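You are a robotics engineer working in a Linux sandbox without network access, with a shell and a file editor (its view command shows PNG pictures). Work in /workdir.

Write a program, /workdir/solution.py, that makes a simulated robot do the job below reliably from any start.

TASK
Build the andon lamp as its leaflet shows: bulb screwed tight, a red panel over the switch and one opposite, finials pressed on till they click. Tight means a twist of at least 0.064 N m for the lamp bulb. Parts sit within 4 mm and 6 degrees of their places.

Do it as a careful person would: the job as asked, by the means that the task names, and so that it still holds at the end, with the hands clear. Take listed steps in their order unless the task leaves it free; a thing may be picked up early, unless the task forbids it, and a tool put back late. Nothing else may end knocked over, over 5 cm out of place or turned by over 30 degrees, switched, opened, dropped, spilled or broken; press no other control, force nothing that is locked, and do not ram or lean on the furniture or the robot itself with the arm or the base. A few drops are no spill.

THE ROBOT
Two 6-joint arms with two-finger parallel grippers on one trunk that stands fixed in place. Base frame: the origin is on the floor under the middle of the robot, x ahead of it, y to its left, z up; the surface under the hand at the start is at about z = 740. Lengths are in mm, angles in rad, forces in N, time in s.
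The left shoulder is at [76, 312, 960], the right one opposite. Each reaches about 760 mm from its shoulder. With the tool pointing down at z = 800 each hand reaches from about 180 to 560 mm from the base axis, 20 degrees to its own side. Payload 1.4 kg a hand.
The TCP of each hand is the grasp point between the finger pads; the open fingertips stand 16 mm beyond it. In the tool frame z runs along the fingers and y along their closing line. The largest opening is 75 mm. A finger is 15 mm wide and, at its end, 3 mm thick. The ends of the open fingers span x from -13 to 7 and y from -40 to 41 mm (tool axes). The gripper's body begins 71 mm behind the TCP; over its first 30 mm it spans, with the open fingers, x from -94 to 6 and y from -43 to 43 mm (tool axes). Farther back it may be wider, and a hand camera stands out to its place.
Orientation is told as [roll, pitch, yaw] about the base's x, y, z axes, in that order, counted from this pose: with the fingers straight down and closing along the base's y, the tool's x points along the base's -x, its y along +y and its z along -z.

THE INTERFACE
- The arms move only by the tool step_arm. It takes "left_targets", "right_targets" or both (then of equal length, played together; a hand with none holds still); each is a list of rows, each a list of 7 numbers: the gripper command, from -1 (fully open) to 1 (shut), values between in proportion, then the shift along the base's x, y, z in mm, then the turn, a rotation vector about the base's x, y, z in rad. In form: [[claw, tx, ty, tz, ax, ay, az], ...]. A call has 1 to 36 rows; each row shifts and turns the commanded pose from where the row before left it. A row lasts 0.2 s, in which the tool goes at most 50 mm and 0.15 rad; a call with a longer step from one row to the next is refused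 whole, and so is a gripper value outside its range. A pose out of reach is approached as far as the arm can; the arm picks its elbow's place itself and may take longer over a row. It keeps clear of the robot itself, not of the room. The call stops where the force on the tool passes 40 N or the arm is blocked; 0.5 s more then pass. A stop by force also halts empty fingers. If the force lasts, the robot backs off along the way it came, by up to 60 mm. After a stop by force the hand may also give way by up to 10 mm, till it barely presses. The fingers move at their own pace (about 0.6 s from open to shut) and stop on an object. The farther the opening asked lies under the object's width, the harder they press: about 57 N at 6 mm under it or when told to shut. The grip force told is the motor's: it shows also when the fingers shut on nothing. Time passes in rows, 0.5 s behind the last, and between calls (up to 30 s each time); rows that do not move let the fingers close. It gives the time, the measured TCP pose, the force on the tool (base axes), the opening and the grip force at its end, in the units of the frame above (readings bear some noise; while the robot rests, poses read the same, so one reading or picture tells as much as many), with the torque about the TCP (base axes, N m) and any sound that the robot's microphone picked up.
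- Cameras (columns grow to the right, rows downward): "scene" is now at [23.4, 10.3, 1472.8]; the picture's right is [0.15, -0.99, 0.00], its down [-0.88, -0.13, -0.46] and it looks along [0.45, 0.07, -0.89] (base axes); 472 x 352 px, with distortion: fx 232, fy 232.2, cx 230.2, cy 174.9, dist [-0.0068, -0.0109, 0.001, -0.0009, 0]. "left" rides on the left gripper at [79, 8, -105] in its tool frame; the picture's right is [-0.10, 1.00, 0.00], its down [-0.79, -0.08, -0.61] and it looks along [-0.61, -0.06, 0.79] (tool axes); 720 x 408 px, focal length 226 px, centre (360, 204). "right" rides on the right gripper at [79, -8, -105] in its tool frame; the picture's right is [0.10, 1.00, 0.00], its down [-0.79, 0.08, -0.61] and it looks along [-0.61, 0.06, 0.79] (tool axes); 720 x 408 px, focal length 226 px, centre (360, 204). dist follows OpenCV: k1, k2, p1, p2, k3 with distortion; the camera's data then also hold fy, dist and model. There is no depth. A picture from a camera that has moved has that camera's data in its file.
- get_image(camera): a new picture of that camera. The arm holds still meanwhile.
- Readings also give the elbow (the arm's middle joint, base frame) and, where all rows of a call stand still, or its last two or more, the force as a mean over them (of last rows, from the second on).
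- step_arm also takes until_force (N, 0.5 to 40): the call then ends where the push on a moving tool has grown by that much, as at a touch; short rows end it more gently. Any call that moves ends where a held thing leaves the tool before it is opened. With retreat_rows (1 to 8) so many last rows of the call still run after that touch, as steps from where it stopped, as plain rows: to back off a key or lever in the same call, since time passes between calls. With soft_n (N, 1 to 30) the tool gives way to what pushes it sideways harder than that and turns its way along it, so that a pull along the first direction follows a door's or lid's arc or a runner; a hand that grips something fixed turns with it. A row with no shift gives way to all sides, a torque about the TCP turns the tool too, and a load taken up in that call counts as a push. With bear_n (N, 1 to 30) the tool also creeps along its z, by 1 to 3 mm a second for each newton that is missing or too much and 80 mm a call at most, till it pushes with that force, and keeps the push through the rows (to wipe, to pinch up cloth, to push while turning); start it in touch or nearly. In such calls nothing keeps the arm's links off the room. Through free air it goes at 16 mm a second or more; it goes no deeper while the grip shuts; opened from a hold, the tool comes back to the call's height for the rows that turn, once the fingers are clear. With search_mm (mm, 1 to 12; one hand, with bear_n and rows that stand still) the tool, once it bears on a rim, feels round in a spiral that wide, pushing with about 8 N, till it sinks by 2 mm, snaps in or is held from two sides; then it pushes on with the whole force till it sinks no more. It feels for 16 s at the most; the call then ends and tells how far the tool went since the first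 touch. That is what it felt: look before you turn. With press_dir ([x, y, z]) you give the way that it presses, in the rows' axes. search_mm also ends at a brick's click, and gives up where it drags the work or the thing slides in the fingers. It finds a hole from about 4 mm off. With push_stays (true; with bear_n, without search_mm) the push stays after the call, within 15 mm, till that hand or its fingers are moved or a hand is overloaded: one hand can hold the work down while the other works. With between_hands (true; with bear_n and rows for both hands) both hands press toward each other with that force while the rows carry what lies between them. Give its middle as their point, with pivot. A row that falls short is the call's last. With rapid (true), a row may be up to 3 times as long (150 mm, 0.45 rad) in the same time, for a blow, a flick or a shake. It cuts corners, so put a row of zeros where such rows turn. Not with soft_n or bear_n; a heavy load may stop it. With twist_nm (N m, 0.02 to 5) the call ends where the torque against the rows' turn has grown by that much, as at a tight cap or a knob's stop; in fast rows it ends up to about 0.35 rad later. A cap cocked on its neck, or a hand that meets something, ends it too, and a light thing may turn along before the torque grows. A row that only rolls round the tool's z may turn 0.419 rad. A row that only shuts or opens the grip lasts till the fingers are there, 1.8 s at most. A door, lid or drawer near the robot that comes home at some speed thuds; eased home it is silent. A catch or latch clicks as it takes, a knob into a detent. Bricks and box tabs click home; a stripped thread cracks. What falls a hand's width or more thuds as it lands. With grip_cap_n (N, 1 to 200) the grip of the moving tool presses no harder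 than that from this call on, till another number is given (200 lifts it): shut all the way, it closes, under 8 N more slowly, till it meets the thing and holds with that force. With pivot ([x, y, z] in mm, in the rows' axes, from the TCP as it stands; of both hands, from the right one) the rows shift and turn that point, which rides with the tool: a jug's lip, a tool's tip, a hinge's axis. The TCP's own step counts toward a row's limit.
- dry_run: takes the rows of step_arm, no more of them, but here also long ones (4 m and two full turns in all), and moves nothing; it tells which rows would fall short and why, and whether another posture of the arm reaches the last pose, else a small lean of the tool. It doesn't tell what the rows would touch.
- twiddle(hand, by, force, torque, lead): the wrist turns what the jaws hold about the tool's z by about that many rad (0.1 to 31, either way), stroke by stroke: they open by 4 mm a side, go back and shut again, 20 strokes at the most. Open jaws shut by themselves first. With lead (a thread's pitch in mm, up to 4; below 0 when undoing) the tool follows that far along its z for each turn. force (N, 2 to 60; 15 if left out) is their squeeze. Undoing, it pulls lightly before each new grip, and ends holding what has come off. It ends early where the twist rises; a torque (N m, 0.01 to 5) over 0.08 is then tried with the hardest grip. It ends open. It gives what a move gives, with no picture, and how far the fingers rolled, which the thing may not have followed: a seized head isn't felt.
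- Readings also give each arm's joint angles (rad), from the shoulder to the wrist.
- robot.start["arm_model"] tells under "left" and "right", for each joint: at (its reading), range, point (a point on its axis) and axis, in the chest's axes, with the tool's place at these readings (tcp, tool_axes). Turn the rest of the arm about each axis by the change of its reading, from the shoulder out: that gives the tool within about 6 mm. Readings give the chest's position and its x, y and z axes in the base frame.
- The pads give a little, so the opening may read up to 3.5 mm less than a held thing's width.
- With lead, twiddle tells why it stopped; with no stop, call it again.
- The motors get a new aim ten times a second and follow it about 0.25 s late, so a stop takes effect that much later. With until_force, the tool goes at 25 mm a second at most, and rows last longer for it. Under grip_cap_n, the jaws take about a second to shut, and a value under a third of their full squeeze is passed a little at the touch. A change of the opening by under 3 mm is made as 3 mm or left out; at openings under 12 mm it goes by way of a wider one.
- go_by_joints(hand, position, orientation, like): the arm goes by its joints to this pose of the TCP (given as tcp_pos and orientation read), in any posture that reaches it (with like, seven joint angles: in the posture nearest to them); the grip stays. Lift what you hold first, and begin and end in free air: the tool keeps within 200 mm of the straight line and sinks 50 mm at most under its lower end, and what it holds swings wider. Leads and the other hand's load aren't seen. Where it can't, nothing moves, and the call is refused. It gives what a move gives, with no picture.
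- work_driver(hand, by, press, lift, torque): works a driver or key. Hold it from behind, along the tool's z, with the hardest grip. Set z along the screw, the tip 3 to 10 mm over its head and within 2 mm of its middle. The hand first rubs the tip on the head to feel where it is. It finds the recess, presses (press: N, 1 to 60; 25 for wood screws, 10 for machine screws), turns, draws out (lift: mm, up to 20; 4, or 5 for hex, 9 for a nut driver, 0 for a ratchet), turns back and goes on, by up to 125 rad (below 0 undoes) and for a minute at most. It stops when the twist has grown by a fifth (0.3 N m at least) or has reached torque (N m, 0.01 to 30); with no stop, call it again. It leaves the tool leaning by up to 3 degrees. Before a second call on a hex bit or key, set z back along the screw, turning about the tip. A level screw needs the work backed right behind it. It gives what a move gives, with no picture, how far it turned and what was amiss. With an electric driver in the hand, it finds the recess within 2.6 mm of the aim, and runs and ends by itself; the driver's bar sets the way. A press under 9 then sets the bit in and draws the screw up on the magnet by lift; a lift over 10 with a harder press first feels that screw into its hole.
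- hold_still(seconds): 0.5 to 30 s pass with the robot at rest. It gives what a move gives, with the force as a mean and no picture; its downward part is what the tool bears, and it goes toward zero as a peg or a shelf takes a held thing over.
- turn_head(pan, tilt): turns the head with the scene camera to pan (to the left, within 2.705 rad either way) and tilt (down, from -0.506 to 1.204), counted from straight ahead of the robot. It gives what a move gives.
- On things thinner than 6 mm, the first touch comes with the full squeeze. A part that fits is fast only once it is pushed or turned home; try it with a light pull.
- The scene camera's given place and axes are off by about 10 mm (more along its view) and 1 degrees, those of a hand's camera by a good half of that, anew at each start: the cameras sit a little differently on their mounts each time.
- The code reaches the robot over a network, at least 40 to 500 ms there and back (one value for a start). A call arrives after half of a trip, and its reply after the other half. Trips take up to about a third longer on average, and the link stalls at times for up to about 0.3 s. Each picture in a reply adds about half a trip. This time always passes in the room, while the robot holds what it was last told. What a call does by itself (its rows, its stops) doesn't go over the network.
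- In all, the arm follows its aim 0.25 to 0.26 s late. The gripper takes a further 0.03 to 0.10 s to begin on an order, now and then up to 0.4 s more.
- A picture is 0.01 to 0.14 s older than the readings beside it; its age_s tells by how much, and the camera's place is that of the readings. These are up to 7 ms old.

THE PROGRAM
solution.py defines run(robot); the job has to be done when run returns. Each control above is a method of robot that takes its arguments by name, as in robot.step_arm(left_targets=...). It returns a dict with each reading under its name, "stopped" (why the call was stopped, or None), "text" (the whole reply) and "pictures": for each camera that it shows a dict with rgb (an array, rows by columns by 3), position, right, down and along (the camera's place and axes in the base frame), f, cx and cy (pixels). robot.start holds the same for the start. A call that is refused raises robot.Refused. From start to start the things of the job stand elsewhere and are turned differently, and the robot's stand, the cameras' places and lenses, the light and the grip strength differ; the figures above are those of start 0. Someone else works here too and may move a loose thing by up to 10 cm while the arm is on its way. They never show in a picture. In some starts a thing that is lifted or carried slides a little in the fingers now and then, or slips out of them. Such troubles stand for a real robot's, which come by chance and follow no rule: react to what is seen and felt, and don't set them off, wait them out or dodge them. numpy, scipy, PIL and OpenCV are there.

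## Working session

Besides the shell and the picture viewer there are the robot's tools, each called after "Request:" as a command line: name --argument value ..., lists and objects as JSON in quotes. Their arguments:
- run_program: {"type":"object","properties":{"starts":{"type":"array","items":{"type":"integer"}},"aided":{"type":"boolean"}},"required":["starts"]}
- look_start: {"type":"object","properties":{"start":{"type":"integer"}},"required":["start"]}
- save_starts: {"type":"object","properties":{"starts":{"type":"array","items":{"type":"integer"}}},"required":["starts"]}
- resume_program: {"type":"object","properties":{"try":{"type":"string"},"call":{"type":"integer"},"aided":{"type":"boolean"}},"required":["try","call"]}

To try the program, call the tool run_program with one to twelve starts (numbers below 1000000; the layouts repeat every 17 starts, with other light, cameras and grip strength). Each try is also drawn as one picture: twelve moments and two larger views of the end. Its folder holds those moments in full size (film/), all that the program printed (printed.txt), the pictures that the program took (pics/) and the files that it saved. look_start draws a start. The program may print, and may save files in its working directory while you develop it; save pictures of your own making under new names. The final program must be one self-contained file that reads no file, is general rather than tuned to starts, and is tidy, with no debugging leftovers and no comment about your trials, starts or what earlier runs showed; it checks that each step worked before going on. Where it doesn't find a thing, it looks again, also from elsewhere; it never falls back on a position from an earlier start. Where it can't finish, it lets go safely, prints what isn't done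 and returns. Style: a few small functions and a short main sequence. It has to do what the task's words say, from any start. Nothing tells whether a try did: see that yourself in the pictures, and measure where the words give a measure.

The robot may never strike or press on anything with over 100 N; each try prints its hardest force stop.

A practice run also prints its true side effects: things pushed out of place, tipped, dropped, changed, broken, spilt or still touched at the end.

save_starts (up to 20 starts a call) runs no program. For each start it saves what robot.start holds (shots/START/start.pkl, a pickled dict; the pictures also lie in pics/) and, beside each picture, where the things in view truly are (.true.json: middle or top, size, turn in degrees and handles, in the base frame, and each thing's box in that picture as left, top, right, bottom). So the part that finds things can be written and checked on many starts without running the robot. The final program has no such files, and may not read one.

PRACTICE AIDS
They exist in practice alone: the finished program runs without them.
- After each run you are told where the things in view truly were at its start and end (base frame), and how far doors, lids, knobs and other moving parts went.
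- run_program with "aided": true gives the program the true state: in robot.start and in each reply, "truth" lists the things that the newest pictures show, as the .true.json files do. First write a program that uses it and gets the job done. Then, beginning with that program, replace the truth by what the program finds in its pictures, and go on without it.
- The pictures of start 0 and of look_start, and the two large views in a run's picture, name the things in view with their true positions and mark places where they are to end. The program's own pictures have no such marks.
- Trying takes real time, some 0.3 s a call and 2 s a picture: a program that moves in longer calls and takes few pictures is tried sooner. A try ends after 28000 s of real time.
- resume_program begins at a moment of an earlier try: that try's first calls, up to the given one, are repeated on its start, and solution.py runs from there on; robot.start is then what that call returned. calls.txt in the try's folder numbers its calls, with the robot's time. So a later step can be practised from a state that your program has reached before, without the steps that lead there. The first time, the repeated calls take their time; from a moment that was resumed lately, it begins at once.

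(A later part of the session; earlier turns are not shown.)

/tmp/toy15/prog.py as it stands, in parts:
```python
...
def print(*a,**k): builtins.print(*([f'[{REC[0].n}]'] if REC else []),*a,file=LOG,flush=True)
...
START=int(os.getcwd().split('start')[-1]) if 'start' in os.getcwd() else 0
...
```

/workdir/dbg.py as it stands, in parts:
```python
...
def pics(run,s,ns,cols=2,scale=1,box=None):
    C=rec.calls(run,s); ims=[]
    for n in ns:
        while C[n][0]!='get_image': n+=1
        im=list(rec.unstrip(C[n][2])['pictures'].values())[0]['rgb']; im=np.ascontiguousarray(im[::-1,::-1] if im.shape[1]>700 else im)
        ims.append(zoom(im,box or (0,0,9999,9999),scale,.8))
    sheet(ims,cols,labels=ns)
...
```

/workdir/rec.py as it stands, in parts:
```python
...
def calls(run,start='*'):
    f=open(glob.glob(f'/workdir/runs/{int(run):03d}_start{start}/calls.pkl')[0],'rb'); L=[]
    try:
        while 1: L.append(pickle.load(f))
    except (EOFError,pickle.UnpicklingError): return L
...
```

```bash
cd /workdir; cat > lg.sh <<'E'
# lg.sh RUN START [from-call to-call] [grep pattern]
awk -v a=${3:-0} -v b=${4:-99999} '{n=substr($1,2)+0; if (substr($1,1,1)!="[" || n>=a && n<=b) print}' /workdir/runs/$(printf %03d $1)_start$2/log.txt | grep -v " found " | grep -E "${5:-.}" | sed 's/  */ /g; s/array//g; s/\[ /[/g; s/\. / /g; s/\.\]/]/g; s/ \]/]/g' | cut -c1-${W:-220}
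E
chmod +x lg.sh; ./lg.sh 15 11 0 250 "==|over| in |down|check|twid|bulb|setb|^\[[0-9]+\] \("; ./lg.sh 15 15 0 70 "==|over| in |down|check|twid|bulb|setb"
```

```text
[38] == battery [0 0] call 38 t=144 cpu=66
[48] over 0.72 [0.3 -1.5 2.1 -40.7 -37.7 6.7] lamp [-0.5 -0.2 -0.1] seat [0 0] [] (([-0.2, 1.7, 2.3]), 89.0, 5)
[50] over 0.71 [1.3 0.2 -0.3 4.7 -2.8 6.2] lamp [-0.6 -0.1 -0.1] seat [0 0] [] (([-0.1, 2.3, 1.9]), 90.0, 2)
[52] in [-1.1 -2 -5.3 -6.3 2 -5.9] [-0.5 0.8 -0.3]
[53] down [-0.5 -1.8 11.1 -4.4 -5 -3.4] 2 [0.4 -1.2 2.7] 
[57] check 0.72 0.0 0 [0 0 0 0 0 -0] 0.3 3 [0 -0.2 0.2 10.3 -18.8 0.6] (([0.5, -0.4, -1.3]), 90.0, 0)
[57] == holder [0 0] call 57 t=204 cpu=72
[66] over 0.64 [2.3 2 3.3 7.8 2.8 -5.5] lamp [-0.5 0.4 0.5] seat [0 0] [] (([-0.2, -0.4, -0.5]), -90.0, 1)
[68] in [0 -0.5 -5.5 -1.6 -0.4 -3] [-0.1 -0.2 1.2]
[72] check 0.61 0.61 414 [-0.2 -0.4 -0.2 1.8 -1.9 2.6] 0.82 377 [-1.1 -1.1 1.1 15 -15.3 0.9] (([-1 , 0 , -0.2]), -90.0, 0)
[72] == bulb [0 0] call 72 t=252 cpu=80
[75] setback: the bulb lies otherwise than it seemed
[77] setback: the bulb lies otherwise than it seemed
[87] over 0.55 [0.4 2.8 -4.5 7.5 3.4 -8.6] lamp [0.1 -0.1 0.1] seat [0 0] [] (([1.3, -0.1, -1.2]), 170.0, 1)
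[90] in [-4.2 -0.7 -11.5 -8.1 26.4 9] [1.5 1.6 0.2]
[91] down [-2.5 -0.3 1.8 -6.6 7.6 5.2] 2 [-3.5 -3.3 2.6] 
[95] check 0.63 0.15 254 [0 -0.2 0 0.3 -0 0] 0.15 265 [-2 -2.4 -5.4 69.7 -67.9 5.9] (([1.5, 0 , 0.3]), 170.0, 0)
[103] twiddle [2.1 1.4 -39.1 32.8 -70 3000] 74.9 None fingers rolled: 3.386 | strokes: 5
[104] (([0.7, 0.1, -0.7]), -21.0, 0)
[105] twiddle [5.7 2.1 -39.9 7.5 -46.9 2536.4] 27.7 the arm has no room for the strokes fingers rolled: 0.052 | strokes: 3 | stopped: the arm has no room for the strokes
[106] (([0.7, -1 , -0.7]), -27.0, 1)
[107] twiddle [4.9 1.3 -39.9 -11.8 -56 2530.3] 27.7 the arm has no room for the strokes fingers rolled: 0.052 | strokes: 3 | stopped: the arm has no room for the strokes
[108] (([1.7, -1 , -0.7]), -29.0, 1)
[110] bulb 0.21950016420757923 [1.6 0.8 74.6] (([-0.6, -1.8, 3.4]), -29.0, 0)
[110] == post [55 55] call 110 t=503 cpu=121
[119] over 0.49 [1 0.1 0.9 1.4 -9.3 -6.5] lamp [-0.8 0.1 0.7] seat [0 0] [] (([-0.2, 0.9, -0.4]), -90.0, 0)
[121] in [-2.3 0.3 -7.4 -6.3 9.5 1] [1.1 0.1 -0.4]
[122] down [-2.3 0.6 0.7 -3.2 4 5.8] 2 [0.4 -1.5 1.5] 
[123] down [-2.1 -0.2 0.2 2.9 5.6 -4.7] 2 [-0.1 0.2 2.7] 
[127] check 0.6 0.88 407 [0 -0.3 0.3 2.2 -0.6 -0.2] 0.94 537 [-0.5 -0.4 1.2 2.8 17 -20.1] (([-0.7, 1.1, 1.1]), -90.0, 0)
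[127] == post [55 -55] call 127 t=553 cpu=126
[136] over 0.64 [1.6 1.6 0.9 -3.6 -8.1 3.8] lamp [-1.2 0.3 14.4] seat [0 0] [] (([1 , 0.5, 0.6]), -89.0, 0)
[139] in [-2 1.2 -8.7 -2.5 8.6 -3.2] [-1.8 -2.9 -0.1]
[140] down [-1.7 0.4 -0.1 1.4 3.9 -3.3] 2 [-1.1 -2.2 1.3] 
[144] check 0.66 0.81 449 [0 0.3 0.3 -1.8 1.4 -0.1] 0.83 449 [-1.1 0.3 1.5 -1.7 -2.1 -1.5] (([0.3, 0.6, 1.1]), -89.0, 0)
[144] == post [-55 55] call 144 t=602 cpu=131
[153] over 0.7 [-1.1 0.6 -0.7 -15.2 3.6 2.4] lamp [-1.8 0.5 14.5] seat [0 0] [] (([0.5, 0.9, -0]), -89.0, 1)
[156] in [0.1 0.5 -0.5 6.7 -6.4 -1.4] [-1.4 -3.4 2.4]
[158] setback: the post does not go in
[160] over 0.7 [1.6 0.9 5.6 5.6 -2 0.7] lamp [-1.9 1 12.7] seat [0 0] [] (([1.2, 0.6, 0.3]), -89.0, 0)
[162] in [-1.3 -0.4 -9.7 -3 12.2 -1.7] [0.2 -0.4 -0.6]
[163] down [-1.2 -0.6 0.4 -2 9.4 0.8] 2 [-2.5 -2 2.2] 
[167] check 0.67 0.78 457 [0 0 0.3 0.7 0.5 -0.1] 0.83 423 [-1.9 -0 2.5 1.3 -4.6 -4.7] (([0.6, -0.1, 1.1]), -89.0, 0)
[167] == post [-55 -55] call 167 t=672 cpu=138
[175] over 0.65 [0.4 2.3 0.4 1.3 -2.2 0.3] lamp [-1.7 0.7 15.5] seat [0 0] [] (([0.3, 0.4, -0.9]), -89.0, 0)
[177] in [0.8 0 0.7 4.4 -8.2 1] [-0.6 0.4 3.4]
[179] setback: the post does not go in
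[181] over 0.65 [-0.6 0.3 -1.3 3.5 6 2.5] lamp [-1.7 0.5 18] seat [0 0] [] (([1.2, 0.8, -0.6]), -89.0, 0)
[183] in [0.8 1.3 0.9 9.9 -7.9 3.1] [4.9 3.8 8.1]
[185] setback: the post does not go in
[187] over 0.66 [1.1 0.7 1.7 0.5 -1.9 1] lamp [-1.7 0.4 17.9] seat [0 0] [] (([0.8, 0.3, -0.6]), -89.0, 0)
[189] in [0.1 -0.4 -9.1 -2.7 5.7 -1.5] [-0.2 0.1 -0.2]
[190] down [0 -0.3 1.9 2.4 2.2 -2.2] 2 [2 2 2.7] 
[191] down [-0.2 -0.5 1.4 0.4 2 2.3] 5 [-1.9 -1.4 5.7] 
[195] check 0.69 0.58 340 [-0 0.1 0 -1 -0.5 1.3] 0.31 271 [1.4 -3.4 2.1 -59 -36.9 20.8] (([0.9, 0.3, 1.1]), -89.0, 0)
[195] == red panel [55 0] call 195 t=753 cpu=145
[204] over 0.71 [14.5 1.4 -0.1 -1.7 -1.3 4.2] lamp [-1.7 0.8 16.7] seat [0.1 0.2] [0.0, 0.78] (([-0.8, -0.6, 0.5]), -89.0, 0)
[206] over 0.68 [0.4 -1.6 0.8 3.3 -0.4 3.9] lamp [-1.7 0.7 17] seat [0.2 0.2] [0.0, 0.74] (([-0.1, -0.5, 0.4]), -89.0, 0)
[209] in [0.5 -3.3 -1.1 -18.7 0.9 -4.1] [-1.7 0.5 2.6]
[211] setback: the red panel does not go in
[213] over 0.7 [14 0.7 2.5 2.6 -10.4 -3] lamp [-2.1 0.9 21.8] seat [0 0.2] [0.0, 0.71] (([0.1, -0.7, 0.1]), -88.0, 0)
[215] over 0.68 [1.2 -0.1 1.7 3.5 -0.5 10.6] lamp [-1.8 1 21.3] seat [0.3 0.2] [0.0, 0.74] (([-0.3, -1.4, 0.3]), -89.0, 0)
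[218] in [-1.9 3.5 -13 23.6 22.2 2.6] [-4.5 1.3 -1.6]
[219] down [-0.2 2.2 57 15.5 14.2 -1] 2 [4.2 -1 0.4] 
[220] down [-1.1 1.2 11.6 5.3 3.6 -2] 2 [1.9 -0.6 1.8] 
[221] down [-1.2 1.5 -0.6 4.5 -1.6 -3.3] 2 [-0.8 0.5 1.2] 
[225] check 0.63 0.0 0 [0 0 0 0 0 -0] 0.0 0 [-1.1 1.7 0.7 1.9 -3.6 -0.6] (([-0.3, 0.1, 0.7]), -89.0, 0)
[225] == red panel [-55 0] call 225 t=835 cpu=153
[233] over 0.7 [-14.4 0.3 3 -7.4 -3 -6.2] lamp [-1.9 0.9 15.1] seat [0.3 0] [0.17, 0.84] (([0.3, -1.8, -0.4]), -89.0, 1)
[235] over 0.73 [0.7 -1.1 -2.5 2.9 1.2 5.2] lamp [-1.9 1 15.2] seat [0.6 0] [0.0, 0.8] (([-0 , -2.3, 0.1]), -89.0, 0)
[237] in [-0.3 -2.8 0.9 -11.1 -3.6 -3] [-0.4 1.7 2.8]
[239] setback: the red panel does not go in
[241] over 0.69 [-14.4 -0.8 -0.1 -3.7 -6.8 1.6] lamp [-2.1 0.8 18.3] seat [0.6 0.1] [0.58, 0.86] (([0.1, -1.7, -0.5]), -89.0, 0)
[243] over 0.68 [-1.5 -0.5 -0.4 2.1 5.1 -0.1] lamp [-2 0.7 17.2] seat [0.7 0.1] [0.0, 0.69] (([-0.3, -2.3, 0.2]), -89.0, 0)
[246] in [-0 -2.6 0.4 -13.9 -6.4 -2.7] [2.5 -0.1 5.7]
[248] setback: the red panel does not go in
[250] over 0.71 [-15.3 2.4 -3.7 8.5 9.4 7.8] lamp [-2.4 1.7 19.4] seat [0.8 0.1] [0.0, 0.76] (([0.4, -2.3, -0.1]), -89.0, 1)
[49] == battery [0 0] call 49 t=171 cpu=85
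[58] over 0.7 [2 2.4 -2 -2.8 -15.6 -0.4] lamp [-0.5 -0.1 -1.1] seat [0 0] [] (([-0.5, 0.5, 0.2]), -91.0, 3)
[60] in [-0.4 -1.1 -7.1 -7.5 0.3 -4] [-2.1 1.3 -0.6]
[64] check 0.71 0.0 0 [0 0 0 0 0 0] 0.01 9 [0.4 1 1.3 36.7 -27.8 2.1] (([0.5, -0.6, -1.3]), -90.0, 0)
[64] == holder [0 0] call 64 t=225 cpu=92
```

```bash
cd /workdir && ./lg.sh 15 11 250 330 "==|over| in |down|check|twid|bulb|setb|left|right" | head -50; grep found runs/015_start1[15]/log.txt | cut -d: -f2 | awk '{printf "%s; ", $0}' | sed 's/  */ /g'; python -c "
from dbg import *
C=rec.calls(15,11)
for i in range(96,110):
  r=C[i][2]
  print(i,C[i][0],[(k,r[k]) for k in r if k.startswith('right_') and k.split('_')[1] in ('tcp','orientation','grip','joint angles','ft','torque')] if 'right_tcp_pos' in r else '', [l for l in r['text'].split('\n') if not l.startswith(('left','right_','truth','chest','head'))] if i in(103,105) else '')
"
```

```text
[250] over 0.71 [-15.3 2.4 -3.7 8.5 9.4 7.8] lamp [-2.4 1.7 19.4] seat [0.8 0.1] [0.0, 0.76] (([0.4, -2.3, -0.1]), -89.0, 1)
[252] over 0.7 [0.2 -0.5 3.5 -5.3 -6.9 0.1] lamp [-2.3 1.5 19.5] seat [0.8 0] [0.57, 0.74] (([-0.4, -3 , -0.9]), -89.0, 1)
[254] in [-2.4 4.6 -10.9 22.9 16.8 0.1] [-1.1 1.5 -0.4]
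[255] down [-0.6 3.3 67.5 12.6 7.2 2.9] 2 [1.7 -1.6 1.1] 
[256] down [-1.2 2.7 25.5 6.7 -4.6 -1.4] 2 [0.7 0.1 0.4] 
[257] down [-1 2.4 -0.1 2.5 3.6 -5.1] 5 [1.5 -0.1 7.4] 
[261] check 0.59 0.57 60 [-0.2 -0 0 -0 -2.1 -2.7] 0.17 91 [-0.8 1.9 2.4 -17.5 -95.1 -3.4] (([-0.7, -0.4, 0.7]), -89.0, 0)
[261] == cream panel [0 55] call 261 t=928 cpu=162
[261] left 1.6 [-87 170 62] to [-2.7 57.6 97.3] [23 23]
[269] over 0.71 [0.7 13.7 0 -4.1 5 16.9] lamp [-2.2 1.7 16] seat [0.3 -0.1] [0.82, 0.57] (([1.4, -0.8, -0.4]), 0.0, 0)
[271] over 0.66 [-1.1 -0.4 1.4 -3.5 -5.9 -6.6] lamp [-2.1 1.7 16] seat [0.4 0.1] [0.76, 0.57] (([1.6, -0.1, -0]), 1.0, 0)
[273] in [-4 1.5 -9.5 10.8 22.7 2.7] [-1.5 0.6 -1.2]
[274] down [-2.6 1 65.8 6.1 12.9 0.2] 2 [4.2 -2.4 1.2] 
[275] down [-2.7 0.8 28.7 -3.1 2.1 -1.5] 2 [-0.4 -0.4 3.1] 
[276] down [-4.2 0.1 17 -4.5 -4.8 -1.6] 5 [-0.8 -0.6 12.4] 
[277] down [-4.6 -0 14.6 -6.2 -3.7 -1.4] 8 [-1.2 0.4 14.5] 
[279] setback: the cream panel does not go in
[279] left 0.8 [20.8 -0.1 57.4] to [-2.6 56.8 97.3] [180 22]
[281] over 0.29 [1 14.1 1.6 -5.7 -11.7 9.1] lamp [-0.7 2.4 28.3] seat [0.3 -0.2] [0.1, 0.1] (([-0 , -0.1, -0.8]), 1.0, 1)
[283] over 0.3 [1.3 -0.2 -1.8 5 -0.5 2.1] lamp [-0.2 2.3 28.6] seat [0.6 -0.4] [0.04, 0.09] (([0.5, -0.1, -0.2]), 2.0, 1)
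[285] in [2.4 -0.4 -0.5 -6.1 -15.3 3.2] [0 1.1 2.7]
[287] setback: the cream panel does not go in
[287] left 0.8 [20.9 -0.2 57.1] to [-1.2 56.9 97.3] [180 23]
[289] over 0.28 [3.4 15.2 2.3 -0 -4.2 -10.1] lamp [1.4 2.9 18.3] seat [0.9 -0.3] [0.13, 0.04] (([0.1, -0.4, -0.1]), 2.0, 1)
[291] over 0.31 [1.1 0.6 -2.2 0.8 -1.5 -4.8] lamp [1.7 2.9 15.3] seat [1.4 -0.2] [0.01, 0.17] (([-0.1, -0.1, -0.6]), 1.0, 0)
[294] in [1.4 -0.2 -0.1 -5.5 -9.5 -2.6] [-0.6 0.4 2.8]
[296] setback: the cream panel does not go in
[296] left 0.8 [21.3 -0.2 57] to [2.3 57.7 97.3] [180 23]
[298] over 0.29 [-0.1 14.1 -3.1 6.8 4.7 -5.1] lamp [1.4 2.6 8.6] seat [1.5 -0.1] [0.08, 0.1] (([0.5, -0.4, -0.5]), 1.0, 0)
[300] over 0.32 [2.6 -0.9 0.9 -7.6 -6.6 -9.5] lamp [2.1 2.5 6] seat [1.8 -0.4] [0.03, 0.17] (([1 , 0 , -0.5]), 1.0, 1)
[302] in [1.1 -0.1 -0.3 -5.2 -6.9 2.1] [-0.1 0.3 1.7]
[304] setback: the cream panel does not go in
[304] left 0.8 [21.7 -0.1 56.9] to [3.6 57.1 97.3] [180 24]
[306] over 0.3 [-0.8 12.8 -2.7 3.2 2 -3.1] lamp [1.2 2.1 2.4] seat [1.8 -0.4] [0.08, 0.08] (([1.4, 0.1, -0.1]), 0.0, 0)
[308] over 0.33 [0 -0.6 0.3 -1.1 -1.9 -8.8] lamp [1.6 1.9 0.7] seat [2.1 -0.7] [0.1, 0.23] (([1.4, 0.2, -0.1]), 0.0, 0)
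[310] in [2.4 -1.1 -0.7 -5.2 -12.7 2.4] [-2.5 1.3 0.8]
[312] setback: the cream panel does not go in
[312] left 0.8 [22.1 -0.1 56.7] to [3.7 56.2 97.3] [180 24]
[314] over 0.28 [2.9 13.9 -1.6 -0.5 -0.7 4.2] lamp [3 1.5 1.7] seat [2.2 -0.8] [0.04, 0.05] (([1.8, -0.8, -0]), -1.0, 0)
[316] over 0.33 [0.4 -1 0.9 -0.7 -3.8 -13.1] lamp [3.4 1.2 0.9] seat [2.4 -0.9] [0.07, 0.16] (([1.7, -0.3, -0.5]), 0.0, 0)
[318] in [1.5 0.8 -0.3 -1 -9.4 2.4] [3 -1.4 6.1]
[320] setback: the cream panel does not go in
[23] found battery [-169. -201. 8.] 0 True 0.36; [23] found holder [ -35. -211. 15.] 0 True 0.37; [23] found plain rail [ 19. 512. -5.] 0 True 0.53; [23] found plain rail [-51. 275. 6.] 0 True 0.48; [23] found lipped rail [-80. 329. 11.] 0 True 0.54; [23] found lipped rail [-50. 409. 11.] 0 True 0.44; [23] found finial [ -61. -332. 9.] 0 True 0.48; [23] found finial [-177. -12. 9.] 0 True 0.43; [23] found finial [-230. -1. -3.] 1 True 0.38; [23] found finial [-190. 128. 9.] 0 True 0.48; [38] found bulb [ 19. -388. 16.] 0 True 0.39; [23] found battery [-103. -213. 8.] 0 True 0.54; [23] found bulb [-185. -303. 16.] 0 True 0.44; [23] found plain rail [-50. 320. 5.] 0 True 0.54; [23] found plain rail [-50. 275. 6.] 0 True 0.47; [23] found lipped rail [-52. 507. -0.] 0 True 0.48; [23] found lipped rail [ 68. 380. 11.] 0 True 0.5; [23] found finial [ 30. -185. 9.] 0 True 0.47; [23] found finial [-175. 6. 9.] 0 True 0.47; [23] found finial [ 119. -114. 9.] 0 True 0.36; [36] found finial [ 113. -440. 9.] 0 True 0.38; [77] found holder [-198. -181. 17.] 0 False 0.37; 96 step_arm [('right_tcp_pos', [251.6, -483.1, 1055.6]), ('right_orientation', [-0.075, -0.231, -0.426]), ('right_ft_force', [-0.6, 1.5, -2.7]), ('right_torque', [-0.1, -0.01, -0.03]), ('right_grip_width', 45.0), ('right_joint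 angles', [-0.712, -0.049, 0.0, 1.557, 1.391, 1.578, -0.279])] 
97 step_arm [('right_tcp_pos', [251.5, -483.3, 1056.1]), ('right_orientation', [-0.076, -0.232, -0.426]), ('right_ft_force', [-0.2, 0.1, -1.7]), ('right_torque', [-0.08, -0.01, -0.02]), ('right_grip_width', 45.0), ('right_joint angles', [-0.714, -0.049, 0.0, 1.555, 1.391, 1.578, -0.279])] 
98 get_image  
99 step_arm [('right_tcp_pos', [251.4, -483.4, 1056.2]), ('right_orientation', [-0.077, -0.234, -0.426]), ('right_ft_force', [0.9, 0.8, -1.1]), ('right_torque', [-0.07, 0.0, -0.02]), ('right_grip_width', 45.0), ('right_joint angles', [-0.714, -0.049, 0.0, 1.555, 1.391, 1.578, -0.279])] 
100 step_arm [('right_tcp_pos', [251.4, -483.5, 1056.4]), ('right_orientation', [-0.077, -0.234, -0.426]), ('right_ft_force', [-0.2, 0.4, -1.3]), ('right_torque', [-0.03, 0.0, -0.03]), ('right_grip_width', 45.0), ('right_joint angles', [-0.714, -0.049, 0.0, 1.555, 1.391, 1.578, -0.279])] 
101 step_arm [('right_tcp_pos', [251.4, -483.6, 1056.6]), ('right_orientation', [-0.077, -0.234, -0.426]), ('right_ft_force', [-0.4, 0.5, -1.7]), ('right_torque', [-0.06, 0.0, -0.08]), ('right_grip_width', 45.0), ('right_joint angles', [-0.714, -0.049, 0.0, 1.553, 1.391, 1.578, -0.279])] 
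102 step_arm [('right_tcp_pos', [251.3, -483.7, 1056.9]), ('right_orientation', [-0.077, -0.236, -0.426]), ('right_ft_force', [-0.1, 0.2, -0.3]), ('right_torque', [-0.04, -0.02, -0.04]), ('right_grip_width', 45.0), ('right_joint angles', [-0.714, -0.051, 0.0, 1.553, 1.391, 1.578, -0.279])] 
103 twiddle [('right_tcp_pos', [251.0, -484.2, 1059.0]), ('right_orientation', [-0.077, -0.241, -0.426]), ('right_ft_force', [-0.4, -1.1, 0.6]), ('right_torque', [-0.01, 0.01, -0.02]), ('right_grip_width', 45.0), ('right_joint angles', [-0.717, -0.054, 0.0, 1.548, 1.395, 1.576, -0.281])] ['time: 442.2', 'fingers rolled: 3.386', 'strokes: 5']
104 get_image  
105 twiddle [('right_tcp_pos', [250.8, -484.0, 1059.4]), ('right_orientation', [-0.077, -0.243, -0.426]), ('right_ft_force', [0.4, 0.5, 0.2]), ('right_torque', [0.03, -0.04, -0.01]), ('right_grip_width', 45.0), ('right_joint angles', [-0.717, -0.054, 0.0, 1.548, 1.395, 1.574, -0.283])] ['time: 473.0', 'fingers rolled: 0.052', 'strokes: 3', 'stopped: the arm has no room for the strokes']
106 get_image  
107 twiddle [('right_tcp_pos', [250.6, -483.8, 1059.5]), ('right_orientation', [-0.075, -0.243, -0.426]), ('right_ft_force', [0.5, -0.9, -0.2]), ('right_torque', [-0.02, -0.02, -0.02]), ('right_grip_width', 45.0), ('right_joint angles', [-0.717, -0.056, 0.0, 1.548, 1.396, 1.574, -0.283])] 
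108 get_image  
109 step_arm [('right_tcp_pos', [250.6, -483.8, 1059.5]), ('right_orientation', [-0.075, -0.243, -0.426]), ('right_ft_force', [0.5, -0.5, -0.6]), ('right_torque', [-0.04, 0.03, 0.03]), ('right_grip_width', 45.0), ('right_joint angles', [-0.717, -0.056, 0.0, 1.548, 1.396, 1.574, -0.283])] 
```

```bash
cd /workdir && python -c "
from dbg import *
C=rec.calls(15,11)
for i in list(range(99,110))+list(range(271,281)):
  r=C[i][2]
  if 'left_tcp_pos' in r: print(i,C[i][0],*[r['left_'+k] for k in ('tcp_pos','orientation','grip_width','ft_force','torque')],r['left_joint angles'][-1])
pics(15,11,[100,104,271,281],2,1.3,(160,0,560,330))
"; ls runs/015_start11/film
```

```text
99 step_arm [436.5, 36.6, 896.0] [-0.08, -0.077, 0.969] 43.2 [-0.1, -0.8, -1.4] [0.01, -0.06, 0.03] 1.503
100 step_arm [435.7, 36.1, 894.1] [-0.08, -0.072, 0.972] 43.2 [0.7, -0.5, 0.1] [-0.01, -0.03, -0.03] 1.506
101 step_arm [434.8, 36.9, 852.7] [-0.079, -0.07, 0.969] 43.2 [-1.4, 1.6, -0.1] [-0.02, -0.03, -0.01] 1.503
102 step_arm [436.4, 36.4, 851.3] [-0.084, -0.075, 0.972] 43.2 [-0.3, 0.0, -0.1] [-0.02, -0.03, 0.0] 1.506
103 twiddle [441.2, 30.0, 817.7] [0.032, 0.089, -2.314] 74.9 [1.1, -0.3, 2.4] [-0.03, 0.04, 0.05] -1.576
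105 twiddle [444.4, 29.7, 818.9] [0.009, 0.117, -2.779] 27.7 [1.1, -0.3, -1.2] [0.05, -0.03, -0.02] -2.053
107 twiddle [443.4, 28.9, 819.4] [0.014, 0.131, -2.782] 27.7 [2.2, -1.5, 0.0] [-0.01, 0.04, 0.03] -2.051
109 step_arm [442.4, 31.0, 858.0] [0.009, 0.127, -2.784] 44.6 [0.4, -0.6, -1.8] [-0.02, -0.06, 0.01] -2.053
272 step_arm [435.6, 96.8, 1048.3] [0.035, -0.497, -0.046] 3.2 [1.3, -0.8, -0.1] [-0.01, -0.01, -0.01] 0.461
273 step_arm [433.8, 97.7, 1033.8] [0.05, -0.475, -0.047] 3.2 [-1.5, 0.6, -1.2] [-0.02, 0.0, 0.02] 0.466
274 step_arm [434.5, 97.0, 985.2] [0.045, -0.485, -0.047] 3.2 [4.2, -2.4, 1.2] [0.01, -0.01, 0.01] 0.463
275 step_arm [433.7, 97.1, 948.3] [0.035, -0.496, -0.044] 3.2 [-0.4, -0.4, 3.1] [0.06, 0.1, 0.04] 0.464
276 step_arm [431.7, 96.3, 936.7] [0.033, -0.503, -0.043] 3.2 [-0.8, -0.6, 12.4] [0.08, 0.3, 0.0] 0.466
277 step_arm [431.3, 96.3, 934.3] [0.031, -0.502, -0.042] 3.2 [-1.2, 0.4, 14.5] [0.05, 0.25, 0.05] 0.468
278 step_arm [432.1, 96.6, 937.4] [0.031, -0.508, -0.042] 3.2 [0.9, -1.0, 1.2] [0.04, 0.04, -0.02] 0.468
279 step_arm [428.1, 105.6, 1061.2] [0.058, -0.501, -0.047] 3.2 [-2.6, 1.7, -2.3] [0.09, 0.07, -0.05] 0.461
280 step_arm [436.2, 82.8, 1054.0] [0.043, -0.496, -0.045] 3.2 [0.8, -1.0, -0.1] [0.02, -0.01, 0.03] 0.49
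00_0s.png
01_23s.png
02_52s.png
03_129s.png
04_173s.png
05_224s.png
06_290s.png
07_442s.png
08_559s.png
09_743s.png
10_921s.png
11_1085s.png
```

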